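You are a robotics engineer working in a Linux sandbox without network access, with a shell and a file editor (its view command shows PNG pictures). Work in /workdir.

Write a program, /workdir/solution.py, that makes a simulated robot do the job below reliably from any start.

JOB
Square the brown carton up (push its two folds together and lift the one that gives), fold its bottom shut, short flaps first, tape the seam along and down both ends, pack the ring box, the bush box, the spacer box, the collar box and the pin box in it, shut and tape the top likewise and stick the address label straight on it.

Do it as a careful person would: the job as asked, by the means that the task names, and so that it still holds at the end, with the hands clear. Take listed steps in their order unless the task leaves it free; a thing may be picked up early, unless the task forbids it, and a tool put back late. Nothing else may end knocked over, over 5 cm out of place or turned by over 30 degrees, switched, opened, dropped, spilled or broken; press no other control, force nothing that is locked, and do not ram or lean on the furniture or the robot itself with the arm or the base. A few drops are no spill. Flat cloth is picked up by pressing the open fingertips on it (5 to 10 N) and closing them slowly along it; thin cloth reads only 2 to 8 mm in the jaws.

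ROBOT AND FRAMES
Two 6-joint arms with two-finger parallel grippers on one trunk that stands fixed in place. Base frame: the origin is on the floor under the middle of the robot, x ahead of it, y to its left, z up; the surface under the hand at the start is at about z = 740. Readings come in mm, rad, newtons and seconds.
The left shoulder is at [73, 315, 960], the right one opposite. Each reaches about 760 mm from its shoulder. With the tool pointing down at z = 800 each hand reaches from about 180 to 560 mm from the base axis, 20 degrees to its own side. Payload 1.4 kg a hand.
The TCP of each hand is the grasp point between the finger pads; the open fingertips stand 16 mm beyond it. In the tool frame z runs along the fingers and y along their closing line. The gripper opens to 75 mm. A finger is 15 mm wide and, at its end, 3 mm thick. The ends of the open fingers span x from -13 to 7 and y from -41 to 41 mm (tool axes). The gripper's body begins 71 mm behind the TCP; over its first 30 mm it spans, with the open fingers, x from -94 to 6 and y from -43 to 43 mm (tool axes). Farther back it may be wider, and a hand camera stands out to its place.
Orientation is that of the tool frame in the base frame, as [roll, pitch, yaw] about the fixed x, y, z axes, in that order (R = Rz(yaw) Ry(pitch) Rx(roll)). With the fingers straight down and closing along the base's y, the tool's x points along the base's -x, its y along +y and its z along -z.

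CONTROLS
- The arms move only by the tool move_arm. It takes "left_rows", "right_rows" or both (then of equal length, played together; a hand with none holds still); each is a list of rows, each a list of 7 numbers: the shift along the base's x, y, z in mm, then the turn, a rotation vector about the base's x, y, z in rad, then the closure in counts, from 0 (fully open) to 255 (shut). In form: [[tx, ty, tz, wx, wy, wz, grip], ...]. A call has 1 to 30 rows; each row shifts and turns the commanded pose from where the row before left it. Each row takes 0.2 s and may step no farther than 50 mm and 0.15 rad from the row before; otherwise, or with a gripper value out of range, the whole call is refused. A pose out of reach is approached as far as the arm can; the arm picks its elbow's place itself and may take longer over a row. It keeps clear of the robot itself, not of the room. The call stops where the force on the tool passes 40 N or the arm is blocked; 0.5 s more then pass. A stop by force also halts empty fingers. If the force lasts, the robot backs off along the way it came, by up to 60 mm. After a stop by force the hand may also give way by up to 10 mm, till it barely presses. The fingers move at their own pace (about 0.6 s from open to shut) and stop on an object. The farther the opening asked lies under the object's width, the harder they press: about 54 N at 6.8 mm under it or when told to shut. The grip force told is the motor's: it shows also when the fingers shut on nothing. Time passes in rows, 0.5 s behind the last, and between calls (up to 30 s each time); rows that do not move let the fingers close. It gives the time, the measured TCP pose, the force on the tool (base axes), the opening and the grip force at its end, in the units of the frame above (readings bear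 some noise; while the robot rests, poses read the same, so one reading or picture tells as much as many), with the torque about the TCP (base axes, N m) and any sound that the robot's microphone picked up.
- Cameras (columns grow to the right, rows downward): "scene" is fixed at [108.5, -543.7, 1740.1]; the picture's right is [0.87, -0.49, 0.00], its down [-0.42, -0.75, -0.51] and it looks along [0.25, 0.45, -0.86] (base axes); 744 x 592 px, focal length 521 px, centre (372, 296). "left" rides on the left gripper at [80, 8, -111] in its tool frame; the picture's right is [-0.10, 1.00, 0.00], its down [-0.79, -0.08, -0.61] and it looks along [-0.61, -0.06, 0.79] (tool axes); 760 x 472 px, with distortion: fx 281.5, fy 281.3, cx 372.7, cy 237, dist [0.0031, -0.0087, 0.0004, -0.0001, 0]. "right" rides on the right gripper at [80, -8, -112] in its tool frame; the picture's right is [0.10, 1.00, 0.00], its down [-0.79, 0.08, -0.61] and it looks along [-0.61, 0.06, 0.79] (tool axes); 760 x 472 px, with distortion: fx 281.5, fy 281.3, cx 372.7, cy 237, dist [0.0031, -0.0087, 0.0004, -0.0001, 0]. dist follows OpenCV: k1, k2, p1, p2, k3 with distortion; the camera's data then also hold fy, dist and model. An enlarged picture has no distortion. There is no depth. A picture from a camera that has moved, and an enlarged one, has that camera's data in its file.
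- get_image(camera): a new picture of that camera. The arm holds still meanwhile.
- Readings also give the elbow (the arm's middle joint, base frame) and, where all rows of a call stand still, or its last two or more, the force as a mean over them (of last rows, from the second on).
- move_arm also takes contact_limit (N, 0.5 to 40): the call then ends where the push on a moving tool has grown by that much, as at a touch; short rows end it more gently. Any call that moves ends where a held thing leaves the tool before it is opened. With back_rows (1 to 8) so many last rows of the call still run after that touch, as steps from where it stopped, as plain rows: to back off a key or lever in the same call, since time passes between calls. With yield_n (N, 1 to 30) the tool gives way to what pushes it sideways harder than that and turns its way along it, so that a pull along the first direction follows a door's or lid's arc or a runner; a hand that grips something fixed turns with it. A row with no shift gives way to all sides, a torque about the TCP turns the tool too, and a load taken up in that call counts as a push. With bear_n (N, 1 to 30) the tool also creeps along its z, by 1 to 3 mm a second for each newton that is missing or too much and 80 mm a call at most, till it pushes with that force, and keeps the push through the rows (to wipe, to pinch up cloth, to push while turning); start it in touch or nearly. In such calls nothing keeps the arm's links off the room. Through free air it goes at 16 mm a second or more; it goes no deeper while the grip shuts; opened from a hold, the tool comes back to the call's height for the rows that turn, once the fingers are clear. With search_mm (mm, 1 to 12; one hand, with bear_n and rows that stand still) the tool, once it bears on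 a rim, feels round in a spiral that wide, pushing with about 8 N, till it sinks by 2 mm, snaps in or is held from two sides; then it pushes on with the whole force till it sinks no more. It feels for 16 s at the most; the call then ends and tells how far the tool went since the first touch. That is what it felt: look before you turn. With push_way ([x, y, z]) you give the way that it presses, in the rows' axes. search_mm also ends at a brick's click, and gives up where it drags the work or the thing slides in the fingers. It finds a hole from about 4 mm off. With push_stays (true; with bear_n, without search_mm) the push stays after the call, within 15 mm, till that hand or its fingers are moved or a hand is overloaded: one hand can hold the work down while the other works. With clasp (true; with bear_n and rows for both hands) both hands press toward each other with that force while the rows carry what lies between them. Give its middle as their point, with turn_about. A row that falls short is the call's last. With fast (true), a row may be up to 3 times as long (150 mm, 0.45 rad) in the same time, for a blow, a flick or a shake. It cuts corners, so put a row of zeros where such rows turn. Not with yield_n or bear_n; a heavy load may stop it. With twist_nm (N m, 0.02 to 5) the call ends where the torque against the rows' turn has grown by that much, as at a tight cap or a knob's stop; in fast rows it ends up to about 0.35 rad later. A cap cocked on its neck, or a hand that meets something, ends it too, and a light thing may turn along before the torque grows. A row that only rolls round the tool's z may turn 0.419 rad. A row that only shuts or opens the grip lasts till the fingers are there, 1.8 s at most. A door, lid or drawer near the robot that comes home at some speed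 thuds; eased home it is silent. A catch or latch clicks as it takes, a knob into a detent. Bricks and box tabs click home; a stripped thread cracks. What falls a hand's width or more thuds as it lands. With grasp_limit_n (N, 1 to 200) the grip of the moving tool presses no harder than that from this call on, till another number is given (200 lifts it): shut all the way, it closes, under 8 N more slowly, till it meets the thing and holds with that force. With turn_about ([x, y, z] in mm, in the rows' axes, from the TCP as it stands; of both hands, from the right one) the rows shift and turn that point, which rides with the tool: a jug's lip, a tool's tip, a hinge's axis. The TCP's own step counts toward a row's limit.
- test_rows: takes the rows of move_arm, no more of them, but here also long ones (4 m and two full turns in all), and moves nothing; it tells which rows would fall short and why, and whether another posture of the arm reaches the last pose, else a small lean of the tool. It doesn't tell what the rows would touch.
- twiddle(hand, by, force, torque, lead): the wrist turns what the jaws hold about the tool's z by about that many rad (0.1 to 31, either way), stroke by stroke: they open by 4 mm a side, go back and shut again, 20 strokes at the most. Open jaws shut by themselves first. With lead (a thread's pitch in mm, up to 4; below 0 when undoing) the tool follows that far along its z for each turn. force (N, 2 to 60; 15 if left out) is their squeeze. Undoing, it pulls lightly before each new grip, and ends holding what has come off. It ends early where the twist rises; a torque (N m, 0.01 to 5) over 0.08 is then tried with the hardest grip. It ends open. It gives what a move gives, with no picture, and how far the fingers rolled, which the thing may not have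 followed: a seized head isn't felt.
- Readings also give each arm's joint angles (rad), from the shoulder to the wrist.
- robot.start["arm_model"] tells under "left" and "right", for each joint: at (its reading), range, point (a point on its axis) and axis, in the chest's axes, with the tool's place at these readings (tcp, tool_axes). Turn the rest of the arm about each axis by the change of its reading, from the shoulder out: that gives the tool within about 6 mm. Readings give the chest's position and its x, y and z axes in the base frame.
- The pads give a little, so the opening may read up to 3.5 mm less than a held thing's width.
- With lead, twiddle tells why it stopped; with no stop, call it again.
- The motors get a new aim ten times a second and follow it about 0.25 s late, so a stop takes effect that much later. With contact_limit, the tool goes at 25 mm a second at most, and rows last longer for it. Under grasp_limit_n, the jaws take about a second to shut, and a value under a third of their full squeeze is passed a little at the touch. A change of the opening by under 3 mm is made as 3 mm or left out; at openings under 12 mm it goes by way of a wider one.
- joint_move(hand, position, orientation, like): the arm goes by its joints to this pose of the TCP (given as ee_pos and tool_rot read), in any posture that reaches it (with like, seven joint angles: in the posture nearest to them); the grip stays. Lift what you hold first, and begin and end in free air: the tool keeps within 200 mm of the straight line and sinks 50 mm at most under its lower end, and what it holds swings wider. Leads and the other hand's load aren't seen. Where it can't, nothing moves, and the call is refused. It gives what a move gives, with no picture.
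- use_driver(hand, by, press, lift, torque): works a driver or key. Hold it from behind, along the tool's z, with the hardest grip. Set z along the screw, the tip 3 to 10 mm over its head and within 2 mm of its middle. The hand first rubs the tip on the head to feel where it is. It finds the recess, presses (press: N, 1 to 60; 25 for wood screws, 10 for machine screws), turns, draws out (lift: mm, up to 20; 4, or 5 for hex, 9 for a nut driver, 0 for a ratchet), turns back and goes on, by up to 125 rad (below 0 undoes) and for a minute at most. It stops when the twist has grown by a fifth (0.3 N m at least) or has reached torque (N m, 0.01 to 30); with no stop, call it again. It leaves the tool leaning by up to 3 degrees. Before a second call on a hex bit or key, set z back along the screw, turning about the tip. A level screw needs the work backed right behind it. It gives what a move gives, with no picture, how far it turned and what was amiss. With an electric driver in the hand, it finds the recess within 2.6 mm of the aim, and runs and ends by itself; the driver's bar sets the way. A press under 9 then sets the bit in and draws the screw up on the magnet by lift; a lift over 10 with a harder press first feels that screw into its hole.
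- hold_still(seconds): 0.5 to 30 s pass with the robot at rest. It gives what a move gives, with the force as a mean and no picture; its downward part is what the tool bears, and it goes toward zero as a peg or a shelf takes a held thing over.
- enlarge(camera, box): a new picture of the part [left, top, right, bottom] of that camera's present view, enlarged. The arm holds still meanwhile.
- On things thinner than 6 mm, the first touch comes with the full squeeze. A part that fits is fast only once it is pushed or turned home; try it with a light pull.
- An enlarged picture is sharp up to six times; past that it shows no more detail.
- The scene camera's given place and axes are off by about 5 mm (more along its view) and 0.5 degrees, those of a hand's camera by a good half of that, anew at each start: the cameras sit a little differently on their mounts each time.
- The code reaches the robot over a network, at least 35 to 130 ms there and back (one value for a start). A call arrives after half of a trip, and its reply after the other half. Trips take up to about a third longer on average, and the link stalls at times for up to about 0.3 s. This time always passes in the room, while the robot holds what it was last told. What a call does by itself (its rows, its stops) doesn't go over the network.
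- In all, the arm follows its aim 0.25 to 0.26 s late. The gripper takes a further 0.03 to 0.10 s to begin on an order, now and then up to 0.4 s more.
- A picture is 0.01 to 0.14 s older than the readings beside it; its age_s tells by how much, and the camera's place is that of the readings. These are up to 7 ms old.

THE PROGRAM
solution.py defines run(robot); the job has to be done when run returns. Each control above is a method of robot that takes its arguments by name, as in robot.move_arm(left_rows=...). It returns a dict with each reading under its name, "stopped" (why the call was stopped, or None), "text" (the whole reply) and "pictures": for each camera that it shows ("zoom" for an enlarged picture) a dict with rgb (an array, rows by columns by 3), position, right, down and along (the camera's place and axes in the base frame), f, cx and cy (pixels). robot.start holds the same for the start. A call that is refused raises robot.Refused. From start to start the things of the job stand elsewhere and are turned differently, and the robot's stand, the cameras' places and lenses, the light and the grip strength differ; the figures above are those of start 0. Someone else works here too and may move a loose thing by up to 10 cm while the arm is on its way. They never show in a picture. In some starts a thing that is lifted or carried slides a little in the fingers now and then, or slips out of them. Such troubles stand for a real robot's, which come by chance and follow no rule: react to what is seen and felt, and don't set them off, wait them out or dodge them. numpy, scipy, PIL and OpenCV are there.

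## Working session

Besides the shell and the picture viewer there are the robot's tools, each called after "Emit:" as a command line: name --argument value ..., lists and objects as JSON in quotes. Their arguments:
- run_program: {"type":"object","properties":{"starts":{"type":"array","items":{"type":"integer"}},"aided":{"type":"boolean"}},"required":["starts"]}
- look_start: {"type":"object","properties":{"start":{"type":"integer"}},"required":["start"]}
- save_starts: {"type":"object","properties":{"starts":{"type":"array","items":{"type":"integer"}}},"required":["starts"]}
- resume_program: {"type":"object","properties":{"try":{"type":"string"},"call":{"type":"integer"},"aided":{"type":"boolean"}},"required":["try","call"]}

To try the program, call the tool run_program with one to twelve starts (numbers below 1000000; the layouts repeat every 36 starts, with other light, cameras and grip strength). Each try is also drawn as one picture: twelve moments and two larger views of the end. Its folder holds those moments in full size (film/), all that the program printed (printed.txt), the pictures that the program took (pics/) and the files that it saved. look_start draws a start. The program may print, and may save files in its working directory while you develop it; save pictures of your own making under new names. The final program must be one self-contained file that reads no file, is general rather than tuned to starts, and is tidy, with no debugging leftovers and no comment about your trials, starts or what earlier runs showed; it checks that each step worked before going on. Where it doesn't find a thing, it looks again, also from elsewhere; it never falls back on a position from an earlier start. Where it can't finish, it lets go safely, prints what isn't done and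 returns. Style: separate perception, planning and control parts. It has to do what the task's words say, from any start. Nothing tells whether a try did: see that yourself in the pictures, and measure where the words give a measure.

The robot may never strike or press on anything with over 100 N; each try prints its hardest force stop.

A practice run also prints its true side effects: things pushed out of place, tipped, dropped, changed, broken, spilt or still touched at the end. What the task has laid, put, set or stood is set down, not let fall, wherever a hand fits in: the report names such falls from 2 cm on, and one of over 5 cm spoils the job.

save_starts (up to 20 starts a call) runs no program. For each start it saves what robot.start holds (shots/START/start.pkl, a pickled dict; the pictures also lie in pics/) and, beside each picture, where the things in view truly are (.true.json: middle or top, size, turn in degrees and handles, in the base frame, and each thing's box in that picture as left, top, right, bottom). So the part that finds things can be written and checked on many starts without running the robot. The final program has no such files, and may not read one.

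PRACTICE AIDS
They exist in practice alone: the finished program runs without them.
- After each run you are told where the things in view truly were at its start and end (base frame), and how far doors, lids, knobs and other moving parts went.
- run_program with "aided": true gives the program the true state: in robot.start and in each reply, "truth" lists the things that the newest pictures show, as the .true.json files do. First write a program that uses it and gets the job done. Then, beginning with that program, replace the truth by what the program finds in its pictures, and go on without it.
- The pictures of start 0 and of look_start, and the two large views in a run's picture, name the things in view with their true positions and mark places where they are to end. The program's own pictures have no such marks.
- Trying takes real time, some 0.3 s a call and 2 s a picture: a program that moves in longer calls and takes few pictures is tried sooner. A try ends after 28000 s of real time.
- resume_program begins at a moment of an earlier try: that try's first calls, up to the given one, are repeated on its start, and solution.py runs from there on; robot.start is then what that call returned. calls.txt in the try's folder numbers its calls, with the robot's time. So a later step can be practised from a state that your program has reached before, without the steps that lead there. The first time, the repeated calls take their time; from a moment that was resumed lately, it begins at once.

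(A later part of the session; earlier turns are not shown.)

```bash
cd /workdir; cat src/70_job.py src/55_eyes.py
```

```text
# =============================================================================
# The job, step by step
# =============================================================================

ATTEMPTS = 4
BOX_WEIGHT = 2.5


class Job:
    """Each step first looks how things stand, so that it can be begun anew after trouble."""

    def __init__(self, robot):
        self.rig, self.world = Rig(robot), World()
        self.mover = Mover(self.rig, self.world)
        self.eyes, self.porter = Eyes(self.mover), Porter(self.mover)
        self.layout = self.gun_home = None
        self.in_hand = {}       # by hand: the name of the thing, its grasp and where it was taken from

    def steps(self):
        return [('look over the table', self.look_over),
                ('make room', self.make_room),
                ('square the carton up', self.square_up),
                ('fold the bottom shut', self.fold_bottom),
                ('tape the bottom', lambda: self.tape(self.layout.bottom)),
                ('turn the carton over', self.turn_over),
                *[('pack the ' + name, lambda name=name: self.pack(name)) for name in SLOTS],
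                ('fold the top shut', self.fold_top),
                ('tape the top', lambda: self.tape(self.layout.top)),
                ('stick the label on', self.stick_label),
                ('put the tape gun back', self.put_gun_back)]

    def attempt(self, name, step):
        """Whether the step could be done."""
        for count in range(ATTEMPTS):
            try:
                if count:
                    self.recover()
                step()
                return True
            except (Trouble, self.rig.robot.Refused) as trouble:
                print('%s: %s' % (name, trouble))
        return False

    def recover(self):
        """Get the hands free after trouble: find what has slipped from them and set down what has not."""
        self.eyes.sure = False
        self.mover.recover()
        for hand, (name, grasp, source) in list(self.in_hand.items()):
            arm = self.rig[hand]
            if abs(arm.opening - grasp.width) > 7 or not arm.carried:
                self.porter.release(hand, grasp.gap)
                self.laid(hand, flat_pose(*(arm.aim @ grasp.held.inverse()).p[:2], source.yaw, source.p[2]))
                self.eyes.locate_gun() if name == 'gun' else self.eyes.locate_box(name)
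            elif name != 'gun':
                self.put(hand, source)

    # ------------------------------------------------------------------------- boxes and gun

    def laid(self, hand, pose):
        """Note that the thing from the hand now lies at pose."""
        name = self.in_hand.pop(hand)[0]
        if name == 'gun':
            self.world.gun = pose
        else:
            self.world.boxes[name] = Block(pose, vec(*BOXES[name][1]) / 2)

    def put(self, hand, pose):
        self.porter.put(self.in_hand[hand][1], pose)
        self.laid(hand, pose)

    def pick(self, name, grasp, pose, solids, weight, middle):
        try:
            self.porter.pick(grasp, pose, solids, weight, middle)
        finally:
            if self.rig[grasp.hand].carried:
                self.in_hand[grasp.hand] = (name, grasp, pose)
                self.world.remove(name)

    def fetch_box(self, name, plan):
        """Pick up a box as plan(box) says: a grasp and what is to follow. Gives the latter."""
        world = self.world
        for _ in range(4):
            box = world.boxes[name]
            grasp, sequel = plan(box)
            self.porter.hover(grasp, box.pose)
            self.eyes.locate_box(name, self.eyes.look(grasp.hand))
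            distance, angle = box.pose.gap(world.boxes[name].pose)
            if distance < 8 and angle < 10:
                box = world.boxes[name]
                self.pick(name, grasp, box.pose, [box], BOX_WEIGHT, box.pose.p)
                return sequel
        raise Trouble('the %s does not stay where it is' % name)

    def fetch_gun(self, hold):
        world, grasp = self.world, gun_grasp(hold)
        if 'right' in self.in_hand:
            if self.in_hand['right'][1].hold is hold:
                return
            self.put('right', self.layout.gun_rest)
        for _ in range(4):
            gun = world.gun
            if margin('right', [(gun @ hold).backed(height) for height in (0, HOVER)]) < 2:
                if hold is CARRY_GRASP:
                    raise Trouble('the tape gun is out of reach')
                self.move_gun(self.layout.gun_rest)
                continue
            self.porter.hover(grasp, gun)
            self.eyes.locate_gun()
            if gun.gap(world.gun)[0] < 15:
                return self.pick('gun', grasp, world.gun, gun_solids(world.gun), GUN_WEIGHT, world.gun.at(GUN_MIDDLE))
        raise Trouble('the tape gun does not stay where it is')

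    def move_gun(self, goal):
        self.fetch_gun(CARRY_GRASP)
        self.put('right', goal)

    def park(self, name):
        def plan(box):
            solids = self.world.solids(name)
            grasp, room = best_grasp(box, solids)
            if room < -8:
                raise Trouble('there is no way to grasp the ' + name)
            return grasp, (grasp.hand, best_parking(box, grasp, self.world.table, solids, self.layout.busy))

        self.put(*self.fetch_box(name, plan))

    def clear_boxes(self):
        """Park the boxes that lie in the way or could not be packed from where they lie, the freest first."""
        world = self.world
        for _ in range(2 * len(BOXES)):
            names = [name for name in world.boxes if self.layout.misplaced(name, world)]
            if not names:
                break
            self.park(max(names, key=lambda name: best_grasp(world.boxes[name], world.solids(name))[1]))

    # ------------------------------------------------------------------------- the steps

    def look_over(self):
        for hand in SIDE:
            self.rig.home(hand)
        self.eyes.survey()
        self.gun_home, self.layout = self.world.gun, Layout(self.world)

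    def make_room(self):
        self.clear_boxes()
        if not self.world.gun or self.world.gun.gap(self.layout.gun_rest)[0] > 30:
            self.move_gun(self.layout.gun_rest)

    def square_up(self):
        world, goal = self.world, flat_pose(*self.layout.squaring)
        if world.carton.shear < -80:
            Squarer(self.mover).hover()
        for _ in range(8):
            self.eyes.locate_lying()
            self.clear_boxes()
            squarer, short = Squarer(self.mover), -world.carton.shear
            distance, angle = squarer.flat.gap(goal)
            if short < 3.5:
                return
            if short < 80:
                squarer.open(90 - short, min(7.0, 0.4 * short))
            elif distance < 14 and angle < 5:
                squarer.open(FLAT, 7.0)
            else:
                squarer.drag(drag_path(squarer.flat, goal, world.solids('carton')))
        raise Trouble('the carton does not stay square')

    def tumble(self, place, spot):
        """Give the carton a quarter turn forward."""
        before = self.world.carton
        self.clear_boxes()
        self.mover.carry(tumble_path(before, place), spot)
        self.eyes.locate_carton(self.world.carton, before, shear=3)
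        if self.world.carton.pose.R[:, 2] @ before.pose.R[:, 2] > 0.7:
            raise Trouble('the carton did not turn')

    def slide(self, place, within=16.0):
        """Bring the carton to a place unless it is there."""
        for _ in range(3):
            if norm((self.world.carton.place - place) * (1, 1, 3)) < within:
                break
            self.clear_boxes()
            self.mover.carry(slide_path(self.world.carton, place), SLIDE_SPOT, 11.0)
            self.eyes.locate_carton()

    def fold_bottom(self):
        world = self.world
        self.eyes.make_sure()
        if world.carton.pose.R[2, 2] < 0.7:
            self.tumble(self.layout.folding, STAND_SPOT)
        self.slide(self.layout.folding, 35)
        for _ in range(5):
            angles = world.carton.upper
            risen = [hand for hand in SIDE if angles[hand] < 80 and angles['near'] < 20]
            if risen:
                Folder(self.mover).crease_shorts(risen)
            elif min(angles['near'], angles['far']) < 37:
                Folder(self.mover).crease_longs()
            else:
                return
            self.eyes.locate_flaps()
        raise Trouble('the flaps do not stay folded')

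    def tape(self, place):
        world = self.world
        if 'right' in self.in_hand:
            self.put('right', self.layout.gun_rest)
        self.eyes.make_sure()
        self.slide(place)
        self.fetch_gun(TAPE_GRASP)
        Taper(self.mover).tape()
        self.put('right', self.layout.gun_rest)
        self.eyes.locate_flaps()
        if min(world.carton.upper[name] for name in SIDES) < 82:
            raise Trouble('the tape does not hold the flaps')
        world.carton = world.carton.bent(**SHUT_FLAPS)

    def turn_over(self):
        world = self.world
        self.eyes.make_sure()
        if world.carton.upper['near'] > 60:
            if world.carton.pose.R[2, 2] > 0.7:
                self.tumble(self.layout.tipping, TIP_SPOT)
            if world.carton.pose.R[2, 2] > -0.7:
                self.tumble(self.layout.packing, TIP_SPOT)
            world.carton = world.carton.inverted()
        self.slide(self.layout.packing, 30)
        for _ in range(3):
            upright = [hand for hand in SIDE if world.carton.upper[hand] > -48]
            if not upright:
                return
            Folder(self.mover).spread(upright)
            self.eyes.locate_flaps()
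        raise Trouble('the short flaps do not stay spread')

    def pack(self, name):
        world = self.world
        self.eyes.make_sure()
        self.mover.stand_aside(OTHER[hand_for(world.boxes[name].pose)])

        def plan(box):
            grasp, way = best_packing(name, box, world.carton, world.solids('carton', name))
            if not grasp:
                raise Trouble('the %s cannot be packed from where it lies' % name)
            return grasp, (grasp, way)

        if not best_packing(name, world.boxes[name], world.carton, world.solids('carton', name))[0]:
            self.park(name)
        grasp, way = self.fetch_box(name, plan)
        self.porter.pack(grasp, way)
        del self.in_hand[grasp.hand]
        self.eyes.look(grasp.hand)
        self.eyes.locate_flaps()

    def fold_top(self):
        world = self.world
        self.eyes.make_sure()
        for _ in range(3):
            angles = world.carton.upper
            if max(angles['near'], angles['far']) < 20:
                Folder(self.mover).close_over_goods()
            elif min(angles['near'], angles['far']) < 37:
                Folder(self.mover).crease_longs()
            else:
                return
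            self.eyes.locate_flaps()
        raise Trouble('the flaps do not stay folded')

    def stick_label(self):
        self.eyes.make_sure()
        self.mover.stand_aside('right')
        self.eyes.locate_label()
        labeller = Labeller(self.mover)
        labeller.peel()
        labeller.bring()
        self.eyes.look('right', 'left')
        labeller.stick()
        self.eyes.locate_carton()

    def put_gun_back(self):
        world = self.world
        self.eyes.make_sure()
        self.slide(place_clear_of(world, self.gun_home), 10)
        self.mover.stand_aside('left')
        self.move_gun(self.gun_home)
        self.eyes.locate_gun()
        distance, angle = world.gun.gap(self.gun_home)
        if distance > 20 or angle > 12:
            raise Trouble('the tape gun is not in its place')

    def finish(self):
        """Set down what the hands hold and take them clear."""
        self.recover()
        if 'right' in self.in_hand:
            self.put('right', self.layout.gun_rest)
        self.mover.stand_aside(*SIDE)


def run(robot):
    job = Job(robot)
    steps = job.steps()
    while steps and job.attempt(*steps[0]):
        steps.pop(0)
    job.attempt('take the hands clear', job.finish)
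    print('Not done: ' + '; '.join(name for name, _ in steps) if steps else 'All done.')


# =============================================================================
# Control: looking at things
# =============================================================================

SURVEY = ((35, 7, 84, 76, 86, -18), (30, -14, 129, 9, 114, -64), (21, -10, 103, 49, 81, -11), (10, 5, 135, -35, 75, 100),
          (-7, 18, 82, 74, 122, 98), (2, 11, 72, 75, 91, 2), (2, -2, 100, 80, 90, -2), (4, 23, 70, 78, 58, -77),
          (-8, 33, 59, 71, 83, -58), (-20, 2, 130, -15, 55, -100), (-45, 20, 68, 74, 75, -97), (-46, 6, 100, 70, 45, -64),
          (-29, 11, 76, 73, 85, -14), (-38, 3, 96, 78, 90, -20), (-39, -16, 125, 27, 43, 41))     # postures over the table
SEARCH_SPOTS = [vec(x, y, TABLE + 20) for x in (330, 540) for y in (-480, -250, 0, 250, 480)]


def region_around(point, reach):
    return point[:2] - reach, point[:2] + reach


class Eyes:
    """Points the hands' cameras at things and keeps the world up to date."""

    def __init__(self, mover):
        self.mover, self.rig, self.world = mover, mover.rig, mover.world
        self.lenses, self.usual = {}, {}        # each hand's camera, and the table's tint in its pictures
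        self.sure = False                       # whether the carton is as the world has it

    def survey(self):
        """Look over the whole table, learn the arms' faults from the pictures and find everything."""
        rig, world, views = self.rig, self.world, []
        for left, right in zip(SURVEY, SURVEY[::-1]):
            self.mover.travel(left=tool_pose('left', vec(*left)), right=tool_pose('right', vec(*right)))
            views += rig.look(*SIDE)
        faults, sights = calibrate(views)
        for hand in SIDE:
            rig[hand].correct(faults[hand])
            own = [view for view in views if view.hand == hand]
            self.lenses[hand], self.usual[hand] = Lens(own[0].mount, own[0].f), table_tint(own)
        for i, view in enumerate(views):
            other = views[i ^ 1]
            view.arms = arm_solids(other.hand, other.read + faults[other.hand][:6], other.gap)
            balance(view, self.usual[view.hand])
        world.carton = self.search('flat carton', find_flat, views)
        world.label = self.search('label', find_label, views)
        world.gun = self.search('tape gun', find_gun, views)
        feeder = feeder_solids(world.label)
        boxes = {name: find_box(views, name, hiders=feeder) for name in BOXES}
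        world.boxes = {name: box for name, box in boxes.items() if box}
        known = [solid for solids in world.things().values() for solid in solids]
        world.table = find_table(views, known)
        world.clutter = [find_relief(views, sights, world.table, known)]
        for name in BOXES.keys() - world.boxes.keys():
            world.boxes[name] = self.search(name, lambda views: find_box(views, name, hiders=world.solids()))

    def look(self, *hands):
        views = self.rig.look(*hands)
        for view in views:
            view.arms = body_solids(self.rig[OTHER[view.hand]].body)
            balance(view, self.usual[view.hand])
        return views

    def watch(self, points, facing, distance, hands, earlier=()):
        """Views of the points from places other than those of the earlier views."""
        rig, goals, shunned = self.rig, {}, [view.pose.p for view in earlier]
        bodies = {hand: rig[hand].body for hand in SIDE}
        for hand in hands:
            solids = self.world.solids() + (body_solids(bodies[OTHER[hand]]) if OTHER[hand] in goals or len(hands) == 1 else [])
            goals[hand] = lookout(bodies[hand], self.lenses[hand], points, facing, solids, distance, shunned)
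            bodies[hand] = bodies[hand]._replace(q=solve_arm(hand, goals[hand])[0])
            shunned.append((goals[hand] @ self.lenses[hand].mount).p)
        self.mover.travel(**goals)
        return self.look(*hands)

    def free_hands(self):
        return [hand for hand in SIDE if not self.rig[hand].carried]

    def watch_spot(self, spot, reach=70.0, earlier=()):
        """A view from above of the place round a spot."""
        hands = sorted(self.free_hands(), key=lambda hand: -SIDE[hand] * spot[1])[:1]
        return self.watch(spot + patch((-reach, -reach), (reach, reach), reach / 2), UP, 210 + reach, hands, earlier)

    def search(self, name, find, views=(), near=None):
        """What find makes of the views, or else of more views from all over the table."""
        thing, views = views and find(views), []
        for spot in sorted(SEARCH_SPOTS, key=lambda spot: -spot[1] if near is None else norm(spot - near)):
            if thing:
                break
            views += self.watch_spot(spot, 110)
            thing = find(views[-3:])
        if not thing:
            raise Trouble('the %s is not to be seen' % name)
        return thing

    def locate(self, name, find, spot, reach, views=()):
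        """What find(views, region) makes of the place where a thing was last seen, or else of the whole table."""
        region = region_around(spot, 130)
        thing, views = views and find(views, region), []
        while not thing and len(views) < 3:
            views += self.watch_spot(spot, reach, views)
            thing = find(views, region)
        return thing or self.search(name, lambda views: find(views, BENCH), views, spot)

    def locate_box(self, name, views=()):
        world = self.world
        before, hiders = world.boxes[name].pose, world.solids(name)
        box = self.locate(name, lambda views, region: find_box(views, name, region, hiders), before.p, 70, views)
        world.boxes[name] = box._replace(pose=flat_pose(*box.pose.p[:2], before.yaw + wrap(box.pose.yaw - before.yaw, 180), box.pose.p[2]))

    def locate_gun(self):
        self.world.gun = self.locate('tape gun', find_gun, self.world.gun.at(70, 0, 0), 100)

    def locate_label(self):
        self.world.label = self.locate('label', find_label, self.world.label.p, 70)

    def locate_carton(self, *guesses, **loose):
        """Find the opened carton near one of the guesses. Gives the views that showed it."""
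        world, views = self.world, []
        guesses = guesses or [world.carton]
        points = np.vstack([panel.corners[::2] for panel in world.carton.solids()])
        middle = world.carton.pose.p
        facing = (points - middle) / np.linalg.norm(points - middle, axis=1, keepdims=True) + 0.7 * UP
        for attempt in range(3):
            views += self.watch(points + 0.06 * (points - middle), facing, 380, self.free_hands(), views)
            carton, fit = find_carton(views, guesses, loose, world.solids('carton'))
            if fit > 0.6:
                world.carton, self.sure = carton, True
                self.check_boxes(views)
                return views
            if not attempt:
                guesses = [guess.moved(guess.place + shift) for guess in guesses[::1 + len(guesses) // 4]
                           for shift in product((0, -50, 50), (0, -50, 50), (0, -20, 20))]
        raise Trouble('the carton is not as expected')

    def locate_lying(self):
        """Find the carton as it lies, anywhere from flat to past square."""
        flat = flat_frame(self.world.carton)
        self.locate_carton(*[raised(flat, angle) for angle in np.arange(FLAT, 120, 8)], shear=10)

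    def locate_flaps(self):
        return self.locate_carton(shear=3, **dict.fromkeys(FLAP_TURN, 16))

    def make_sure(self):
        """Find the carton anew if there has been trouble since it was last seen."""
        if not self.sure:
            self.locate_flaps()

    def check_boxes(self, views):
        """Find anew each box that the views do not show where it was."""
        for name, box in list(self.world.boxes.items()):
            if colour_at(views, box.pose.at(box_ends(box.half)), BOXES[name][0], self.world.solids(name), 1.0).mean() < 0.35:
                self.locate_box(name)
```

```bash
cd /workdir; cat src/30_plan.py src/50_moves.py src/28_world.py; sed -n 1,247p src/15_shapes.py
```

```text
# =============================================================================
# Planning: free space and ways through it
# =============================================================================

Body = namedtuple('Body', 'hand q gap carried')        # carried: solids in the tool frame


def body_points(body):
    return np.vstack([hand_points(body.gap)] + [solid.points(20.0) for solid in body.carried])


def body_solids(body):
    tool = tool_pose(body.hand, body.q)
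    return arm_solids(body.hand, body.q, body.gap) + [solid._replace(pose=tool @ solid.pose) for solid in body.carried]


def room_at(hand, q, on_tool, solids):
    """How far the arm is from the solids and the table."""
    points = arm_points(hand, q, on_tool)
    return min(clearance(points, solids), points[:, 2].min() - TABLE)


def margin(hand, poses):
    return min(solve_arm(hand, pose)[1] for pose in poses)


def joint_span(q0, q1):
    """Roughly how far any part of the arm moves between two postures (mm)."""
    return float(np.abs(q1 - q0) @ vec(8, 7, 6, 4, 3.5, 2.5))


def joint_line(q0, q1, step=30.0):
    count = int(joint_span(q0, q1) / step) + 1
    return [q0 + (q1 - q0) * (i + 1) / count for i in range(count)]


def plan_way(body, goal, solids, wanted=28.0):
    """Postures from the body's to the goal posture that keep clear of the solids, or None."""
    hand, start, on_tool = body.hand, body.q, body_points(body)
    ends = [(q, room_at(hand, q, on_tool, solids) - 2) for q in (start, goal)]

    def free(q):
        needed = min([wanted] + [room + 0.08 * joint_span(q, end) for end, room in ends])
        return room_at(hand, q, on_tool, solids) >= needed

    def passable(q0, q1):
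        line = joint_line(q0, q1)
        return all(free(q) for q in line[2::5] + [q for i, q in enumerate(line) if i % 5 != 2])

    if passable(start, goal):
        return [goal]
    dice = np.random.default_rng(0)
    trees = [[(start, [start])], [(goal, [goal])]]
    for attempt in range(900):
        grown, other = trees[attempt % 2], trees[1 - attempt % 2]
        spread = 0.4 + attempt / 150
        q = start + (goal - start) * dice.uniform(-0.1, 1.1) if attempt % 4 < 2 else grown[dice.integers(len(grown))][0]
        q = q + spread * (dice.normal(size=6) * vec(12, 14, 16, 18, 10, 10) - vec(0, 10, 0, 0, 0, 0))
        q = np.clip(q, np.maximum(LIMITS[:, 0] + 8, vec(-80, -25, 35, -90, 0, -120)), LIMITS[:, 1] - 8)
        near, trail = min(grown, key=lambda node: joint_span(node[0], q))
        if not free(q) or not passable(near, q):
            continue
        grown.append((q, trail + [q]))
        for end, rest in sorted(other, key=lambda node: joint_span(node[0], q))[:2]:
            if passable(q, end):
                way = trail + [q] + rest[::-1]
                return shortened(way[::-1] if attempt % 2 else way, passable)[1:]
    return None


def shortened(way, passable):
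    """The way with its corners cut wherever that is passable."""
    for _ in range(2):
        way = [q for a, b in zip(way, way[1:]) for q in (a, (a + b) / 2)] + way[-1:]
        out, i = way[:1], 0
        while i < len(way) - 1:
            i = next(j for j in range(len(way) - 1, i, -1) if j == i + 1 or passable(way[i], way[j]))
            out.append(way[i])
        way = out[::-1]
    return way


class Sweep(namedtuple('Sweep', 'spare points')):
    """The space that a step takes, and the least margin to the arms' limits in it."""

    def __or__(self, other):
        return Sweep(min(self.spare, other.spare), np.vstack([self.points, other.points]))

    def room(self, solids):
        return min(2.5 * self.spare, clearance(self.points, solids))


def sweep(solids=(), on_tool=None, **poses):
    """The sweep of the solids and of the hands at their poses."""
    on_tool = hand_points(20) if on_tool is None else on_tool
    postures = [(hand, *solve_arm(hand, pose)) for hand, line in poses.items() for pose in line]
    return Sweep(min([spare for *_, spare in postures], default=90),
                 np.vstack([solid.points(22.0) for solid in solids] + [arm_points(hand, q, on_tool) for hand, q, _ in postures]))


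def best_of(options, judge, enough):
    """The option (cost, choice) for which judge(choice), up to enough, is most above the cost; and that judgement."""
    best = (-math.inf, None, -math.inf)
    for cost, choice in sorted(options, key=lambda option: option[0]):
        if enough - cost <= best[0]:
            break
        worth = judge(choice)
        best = max(best, (min(worth, enough) - cost, choice, worth), key=lambda option: option[0])
    return best[1:]


Lens = namedtuple('Lens', 'mount f')


def lookout(body, camera, points, facing, solids, distance, shunned=()):
    """A tool pose, quick to get to, from which the hand's camera sees the points; it keeps from the shunned eyes."""
    middle, options = points.mean(axis=0), []
    for azimuth, elevation, scale in product(range(0, 360, 20), (30, 42, 54, 66, 80), (0.8, 1.0, 1.25)):
        way = rot_z(azimuth) @ vec(cos(elevation), 0, sin(elevation))
        eye, seen = middle + scale * distance * way, None
        for roll in range(0, 360, 30):
            pose = Pose(eye, axes(-way, UP) @ rot_z(roll) @ rot_x(-22))
            q, spare = solve_arm(body.hand, pose @ camera.mount.inverse())
            if spare > 6:
                if seen is None:
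                    sight = (eye - points) / np.linalg.norm(eye - points, axis=1, keepdims=True)
                    seen = ramp((sight * facing).sum(axis=1), 0.1, 0.55) * ~hidden(eye, points, solids)
                local = pose.local(points)
                column, row = (camera.f * local[:, :2] / np.maximum(local[:, 2:], 1)).T
                shown = (np.abs(column) < 350) & (row > -225) & (row < np.clip(np.abs(column) - 150, -55, 80))
                cost = joint_span(body.q, q) / 45 + 8 * scale + sum(max(0, 40 - norm(eye - other) / 5) for other in shunned)
                options.append((cost - 100 * (seen * shown).mean(), q))
    on_tool = body_points(body)
    q, room = best_of(options, lambda q: 5 * room_at(body.hand, q, on_tool, solids), 200)
    if room < 50:
        raise Trouble('the %s hand finds no place to look from' % body.hand)
    return tool_pose(body.hand, q)


# =============================================================================
# Control: moves that know the room
# =============================================================================

ASIDE = vec(-45, 10, 95, 45, 88, 50)        # a posture out of the other hand's way


def pressing(force, tool_point=TIP):
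    return lambda pose: wrench(pose, force, tool_point)


class Mover:
    """Moves the arms among the things on the table."""

    def __init__(self, rig, world):
        self.rig, self.world = rig, world

    def around(self, hand, *left_out):
        """What a hand has to keep clear of."""
        return self.world.solids(*left_out) + body_solids(self.rig[OTHER[hand]].body)

    def travel(self, **goals):
        """Take free hands to their goals by ways that touch nothing."""
        rig = self.rig
        postures = {hand: solve_arm(hand, goal)[0] for hand, goal in goals.items()}
        if len(goals) == 2:
            ways = {hand: plan_way(rig[hand].body, q, self.world.solids()) for hand, q in postures.items()}
            if all(ways.values()) and self.keep_apart(ways):
                return self.check(rig.swing(**ways))
        for hand in sorted(goals, key=lambda hand: -room_at(hand, postures[hand], body_points(rig[hand].body), self.around(hand))):
            way = (plan_way(rig[hand].body, postures[hand], self.around(hand))
                   or plan_way(rig[hand].body, postures[hand], self.around(hand), 10.0))
            if not way:
                raise Trouble('no free way for the %s hand' % hand)
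            self.check(rig.swing(**{hand: way}))

    def keep_apart(self, ways):
        """Whether the arms stay apart if they go their ways at once."""
        lines = {}
        for hand, way in ways.items():
            body = self.rig[hand].body
            lines[hand] = [body._replace(q=q) for a, b in zip([body.q] + way, way) for q in joint_line(a, b)]
        on_tool = body_points(lines['left'][0])
        for share in np.linspace(0, 0.999, 14):
            left, right = (lines[hand][int(share * len(lines[hand]))] for hand in SIDE)
            if clearance(arm_points('left', left.q, on_tool), body_solids(right)) < 35:
                return False
        return True

    def move(self, *arguments, **routes):
        self.check(self.rig.move(*arguments, **routes))

    def check(self, went_through):
        if not went_through:
            raise Stopped(self.rig.stopped)

    def stand_aside(self, *hands):
        self.travel(**{hand: tool_pose(hand, ASIDE) for hand in hands})

    def back_off(self, hand):
        """Take a hand away from whatever it is close to."""
        arm, solids = self.rig[hand], self.around(hand)
        on_tool = body_points(arm.body)

        def room(pose):
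            q, spare = solve_arm(hand, pose)
            return min(room_at(hand, q, on_tool, solids), 25) + 3 * min(spare - 2, 0)

        if room(arm.aim) < 20:
            ways = [unit(way) for way in product((-1, 0, 1), (-1, 0, 1), (0, 1)) if any(way)] + [-arm.aim.R[:, 2]]
            way = max(ways, key=lambda way: sum(room(arm.aim.shifted(far * way)) for far in (8, 16, 30, 50)) - 3 * way @ arm.aim.R[:, 2])
            self.rig.move(50, **{hand: arm.aim.shifted(50 * way)})

    def recover(self):
        """Get both hands into free air and in step with the robot's command."""
        for hand in SIDE:
            self.back_off(hand)
        for hand in SIDE:
            if not self.rig[hand].homed:
                self.rig.home(hand)

    def carry(self, path, spot, squeeze=9.0):
        """Clasp the carton's end walls between the hands and take it along the path."""
        rig, carton = self.rig, self.world.carton
        clasps = {}
        for hand in SIDE:
            clasps[hand], room = best_clasp(hand, carton, path, spot, self.world.solids('carton'))
            if room < -12:
                raise Trouble('the %s hand cannot clasp the carton' % hand)

        def both(*frames, off=0.0):
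            return {hand: [frame @ off_wall(hand, clasp, off) for frame in frames] for hand, clasp in clasps.items()}

        def squeezing(hand):
            inward = clasps[hand].R.T @ vec(0, -SIDE[hand] * squeeze, 0)
            return lambda pose: wrench(pose, pose.R @ inward + 0.6 * UP, TIP)

        push = {hand: squeezing(hand) for hand in SIDE}
        rig.jaws(left=CLASP_GAP, right=CLASP_GAP)
        self.travel(**{hand: poses[0] for hand, poses in both(path[0], off=28).items()})
        self.move(60, **both(path[0], off=7))
        rig.settle(*SIDE)
        self.move(30, push=push, rest=2, **both(path[0]))
        self.move(85, 25, push=push, **both(*path[1:-1]))
        self.move(35, 20, push=push, **both(path[-1]))
        self.world.carton = carton.at(path[-1])
        self.move(30, rest=1, **both(path[-1], off=3))
        self.move(80, **both(path[-1], off=28))


class World:
    """What is known of the things on the table. A thing in a hand or in the carton is not listed."""

    def __init__(self):
        self.clutter = [block(ORIGIN, (170, -900, 700), (1000, 900, 880)), block(ORIGIN, (630, -700, 700), (1000, 700, 1030))]
        self.table = self.label = self.gun = self.carton = None
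        self.boxes = {}

    def things(self):
        things = {name: [box] for name, box in self.boxes.items()}
        for name, thing, shape in (('feeder', self.label, feeder_solids), ('gun', self.gun, gun_solids),
                                   ('carton', self.carton, Carton.solids)):
            if thing:
                things[name] = shape(thing)
        return things

    def remove(self, name):
        if name == 'gun':
            self.gun = None
        else:
            del self.boxes[name]

    def solids(self, *left_out):
        return STAND + self.clutter + [solid for name, solids in self.things().items() if name not in left_out for solid in solids]

    def fixtures(self):
        """What is never to be moved."""
        return self.solids('gun', 'carton', *BOXES)


# =============================================================================
# Shapes: the arms as points, things as blocks and drums
# =============================================================================

CORNERS = np.array(list(product((-1.0, 1.0), repeat=3)))


class Block(namedtuple('Block', 'pose half')):
    def distance(self, points):
        d = np.abs(self.pose.local(points)) - self.half
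        return np.linalg.norm(np.maximum(d, 0), axis=-1) + np.minimum(d.max(axis=-1), 0)

    @property
    def reach(self):
        return norm(self.half)

    @property
    def corners(self):
        return self.pose.at(CORNERS * self.half)

    def points(self, step=16.0):
        return self.pose.at(shell(-self.half, self.half, step))


class Drum(namedtuple('Drum', 'pose radius half')):
    def distance(self, points):
        p = self.pose.local(points)
        d = np.stack([np.hypot(p[..., 0], p[..., 1]) - self.radius, np.abs(p[..., 2]) - self.half], axis=-1)
        return np.linalg.norm(np.maximum(d, 0), axis=-1) + np.minimum(d.max(axis=-1), 0)

    @property
    def reach(self):
        return math.hypot(self.radius, self.half)

    @property
    def corners(self):
        return self.points(30.0)

    def points(self, step=16.0):
        count = max(6, int(2 * math.pi * self.radius / step))
        return self.pose.at(np.vstack([ring((0, 0, z), self.radius, count)
                                       for z in np.linspace(-self.half, self.half, int(2 * self.half / step) + 2)]))


class Relief:
    """Things of unknown shape, as heights over a grid of cells."""

    def __init__(self, corner, cell, heights):
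        self.corner, self.cell, self.heights = corner, cell, heights
        empty = heights[..., None] <= cell * np.arange(60)
        self.field = cell * (ndimage.distance_transform_edt(empty) - ndimage.distance_transform_edt(~empty) - empty + 0.5)
        self.pose, self.reach = Pose(corner, np.eye(3)), math.inf

    def distance(self, points):
        return ndimage.map_coordinates(self.field, ((points - self.corner) / self.cell).T, order=1, mode='nearest').T


def block(pose, low, high):
    low, high = vec(*low), vec(*high)
    return Block(Pose(pose.at((low + high) / 2), pose.R), np.abs(high - low) / 2)


def drum(pose, centre, radius, half):
    return Drum(Pose(pose.at(centre), pose.R), radius, half)


def shell(low, high, step=16.0):
    """Points on the faces of a box."""
    ticks = [np.linspace(a, b, int(math.ceil(abs(b - a) / step)) + 1) for a, b in zip(low, high)]
    grid = np.stack(np.meshgrid(*ticks, indexing='ij'), axis=-1).reshape(-1, 3)
    return grid[(np.isclose(grid, low) | np.isclose(grid, high)).any(axis=1)]


def ring(centre, radius, count=12):
    a = np.linspace(0, 2 * math.pi, count, endpoint=False)
    return np.asarray(centre, float) + radius * np.column_stack([np.cos(a), np.sin(a), 0 * a])


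def seen_from(frame, solids):
    return [solid._replace(pose=frame.inverse() @ solid.pose) for solid in solids]


def points_of(solids, step=16.0):
    return np.vstack([solid.points(step) for solid in solids])


def clearance(points, solids, far=80.0):
    """Least distance of the points from the solids; no more than far."""
    low, high = points.min(axis=0), points.max(axis=0)
    for solid in solids:
        if norm(solid.pose.p - np.clip(solid.pose.p, low, high)) - solid.reach < far:
            far = min(far, float(solid.distance(points).min()))
    return far


ORIGIN = Pose(np.zeros(3), np.eye(3))
STAND = [block(ORIGIN, (-70, -430, 792), (170, 430, 852)), drum(ORIGIN, (-20, 0, 1200), 45, 400)]
TIP = vec(0, 0, 16)
FINGER_SECTIONS = ((16, -9, 3), (8, -17, 5.5), (0, -25, 8), (-10, -35, 11), (-20, -45, 15),
                   (-30, -57, 19), (-40, -75, 23), (-52, -97, 23))        # z, least x, thickness
FINGER = np.vstack([shell((x, 0, z), (6, t, z), 14.0) for z, x, t in FINGER_SECTIONS])


def palm_solids(tool):
    return [block(tool, (-97, -43, -82), (5, 43, -55)), block(tool, (0, -8, -126), (66, 8, -112)),
            block(tool, (66, -20, -132), (98, 20, -102)), drum(tool, (-44, 0, -140), 32, 58)]


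def link_solids(links):
    upper, fore, link = links[:3]
    return [block(link, (WRIST - 36, -30, 25), (WRIST + 36, 30, 95)), block(fore, (0, -32, 25), (275, 32, 95)),
            block(upper, (-32, -36, -30), (32, 36, 295))]


PALM = points_of(palm_solids(ORIGIN), 20.0)
LINK_POINTS = [solid.points(34.0) for solid in link_solids([ORIGIN] * 3)]


def finger_points(gap):
    finger = FINGER + (0, gap / 2, 0)
    return [finger, finger * (1, -1, 1)]


def hand_points(gap):
    """The gripper and its camera in the tool frame."""
    return np.vstack(finger_points(gap) + [PALM])


def arm_points(hand, q, on_tool):
    """The whole arm in the base frame, with on_tool as the points that ride on the tool."""
    upper, fore, link, _, tool = arm_links(hand, q)
    return np.vstack([tool.at(on_tool)] + [frame.at(points) for frame, points in zip((link, fore, upper), LINK_POINTS)])


def arm_solids(hand, q, gap):
    links = arm_links(hand, q)
    fingers = [block(links[-1], (x, side * gap / 2, top), (6, side * (gap / 2 + thick), end))
               for top, end, x, thick in ((-5, 16, -24, 8), (-30, -5, -52, 17), (-55, -30, -92, 23))
               for side in (1, -1)]
    return link_solids(links) + palm_solids(links[-1]) + fingers


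# ----------------------------------------------------------------------------- the things of the job

LENGTH, WIDTH, DEPTH, FLAP, CARD = 240.0, 170.0, 101.0, 86.0, 3.7
ENDS, SIDES = ('left', 'right'), ('near', 'far')
FLAP_TURN = {'far': 0, 'left': 90, 'near': 180, 'right': 270}
SHUT_FLAPS = dict.fromkeys(FLAP_TURN, 90.0)
STRAIGHT_FLAPS = dict.fromkeys(FLAP_TURN, 0.0)
FLAT = 2.0      # how far the end walls are raised while the carton lies flat


class Carton(namedtuple('Carton', 'pose upper lower shear')):
    """The opened carton. Its frame lies amid the walls: x across, y along, z toward the upper flaps.

    A flap's angle is 0 in line with its wall and 90 when shut; shear is how far the walls are from square."""

    def panels(self):
        """Walls and flaps by name."""
        out = {}
        for name, turn in FLAP_TURN.items():
            if name in ENDS:
                wall, half = Pose(rot_z(turn) @ vec(LENGTH / 2 + 0.8, 0, 0), rot_z(turn + self.shear)), WIDTH / 2
            else:
                wall, half = Pose(rot_z(turn + self.shear) @ vec(WIDTH / 2 + 0.8, 0, 0), rot_z(turn)), LENGTH / 2
            wall = self.pose @ wall
            out[name] = block(wall, (-CARD / 2, -half - 1, -DEPTH / 2), (CARD / 2, half + 1, DEPTH / 2))
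            hinge = DEPTH / 2 - (CARD if name in ENDS else 0)
            for end, way, angles in (('upper', 1, self.upper), ('lower', -1, self.lower)):
                flap = wall @ Pose(vec(0, 0, way * hinge), rot_y(-way * angles[name]))
                out[end + ' ' + name] = block(flap, (-CARD / 2, 2 - half, 0), (CARD / 2, half - 2, way * FLAP))
        return out

    def solids(self):
        return list(self.panels().values())

    def at(self, pose):
        return self._replace(pose=pose)

    def bent(self, **angles):
        return self._replace(upper={**self.upper, **angles})

    def rested(self):
        """The same carton with its lowest point on the table."""
        low = min(panel.pose.p[2] - np.abs(panel.pose.R[2]) @ panel.half for panel in self.solids())
        return self.at(self.pose.shifted(0, 0, TABLE - low))

    @property
    def place(self):
        """Where it stands: x, y and the yaw of its length from the base's y."""
        return vec(*self.pose.p[:2], deg(math.atan2(-self.pose.R[0, 1], self.pose.R[1, 1])))

    def moved(self, place, tilt=0.0):
        """The same carton at another place, tipped forward about its length by tilt."""
        turn = rot_z(place[2]) @ rot_y(tilt) @ rot_z(-self.place[2])
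        return self.at(Pose(vec(*place[:2], TABLE), turn @ self.pose.R)).rested()

    def inverted(self):
        """The same carton, described with its lower flaps as the upper ones."""
        upper, lower = ({**angles, 'near': angles['far'], 'far': angles['near']} for angles in (self.lower, self.upper))
        return Carton(self.pose @ Pose(np.zeros(3), rot_y(180)), upper, lower, -self.shear)

    @property
    def rim(self):
        """The frame at the hinges of the upper short flaps."""
        return Pose(self.pose.at(0, 0, DEPTH / 2 - CARD), self.pose.R)

    @property
    def seam(self):
        """The frame on the shut upper flaps, x along the seam toward the left."""
        return Pose(self.pose.at(0, 0, DEPTH / 2 + CARD / 2), self.pose.R @ rot_z(90))


def raised(flat, angle):
    """The carton with its end walls raised by angle from where it lay flat; its bottom flaps are the upper ones."""
    middle = Pose(vec(0, -WIDTH / 2 * cos(angle), 0), rot_y(-90))
    return Carton(flat @ middle, STRAIGHT_FLAPS, STRAIGHT_FLAPS, angle - 90).rested()


def flat_frame(carton):
    """The frame of the wall that a lying carton rests on."""
    return flat_pose(*carton.place) @ Pose(vec(0, -WIDTH / 2 * sin(carton.shear), 0), np.eye(3))


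def flat_solids(flat):
    """The flat carton; its frame lies amid the long wall on the table, y toward the left."""
    return [block(flat, (-137, -290, 0), (137, 121, 9))]


LABEL_HALF, LABEL_HEIGHT = vec(57, 38, 0.2), TABLE + 75


def feeder_solids(label):
    return [block(label, (-35, -60, -75), (86, 60, 0)), block(label, (-57, -38, -1), (57, 38, 1))]


GUN_ROLL, ROLLER, ROLLER_RADIUS = vec(131, 26, 0), vec(235, -33, 0), 12.0
GUN_HEIGHT, GUN_WEIGHT, GUN_MIDDLE = 29.0, 4.0, vec(100, 15, 0)


def gun_solids(gun):
    """The tape gun; its frame lies amid the handle, x toward the head, y toward the roll."""
    return [block(gun, (-60, -10, -18), (65, 10, 18)), drum(gun, GUN_ROLL, 54, 27),
            drum(gun, ROLLER, ROLLER_RADIUS, 28), block(gun, (65, -32, -29), (230, 0, -25)),
            block(gun, (180, -30, -25), (226, -5, 25))]
```

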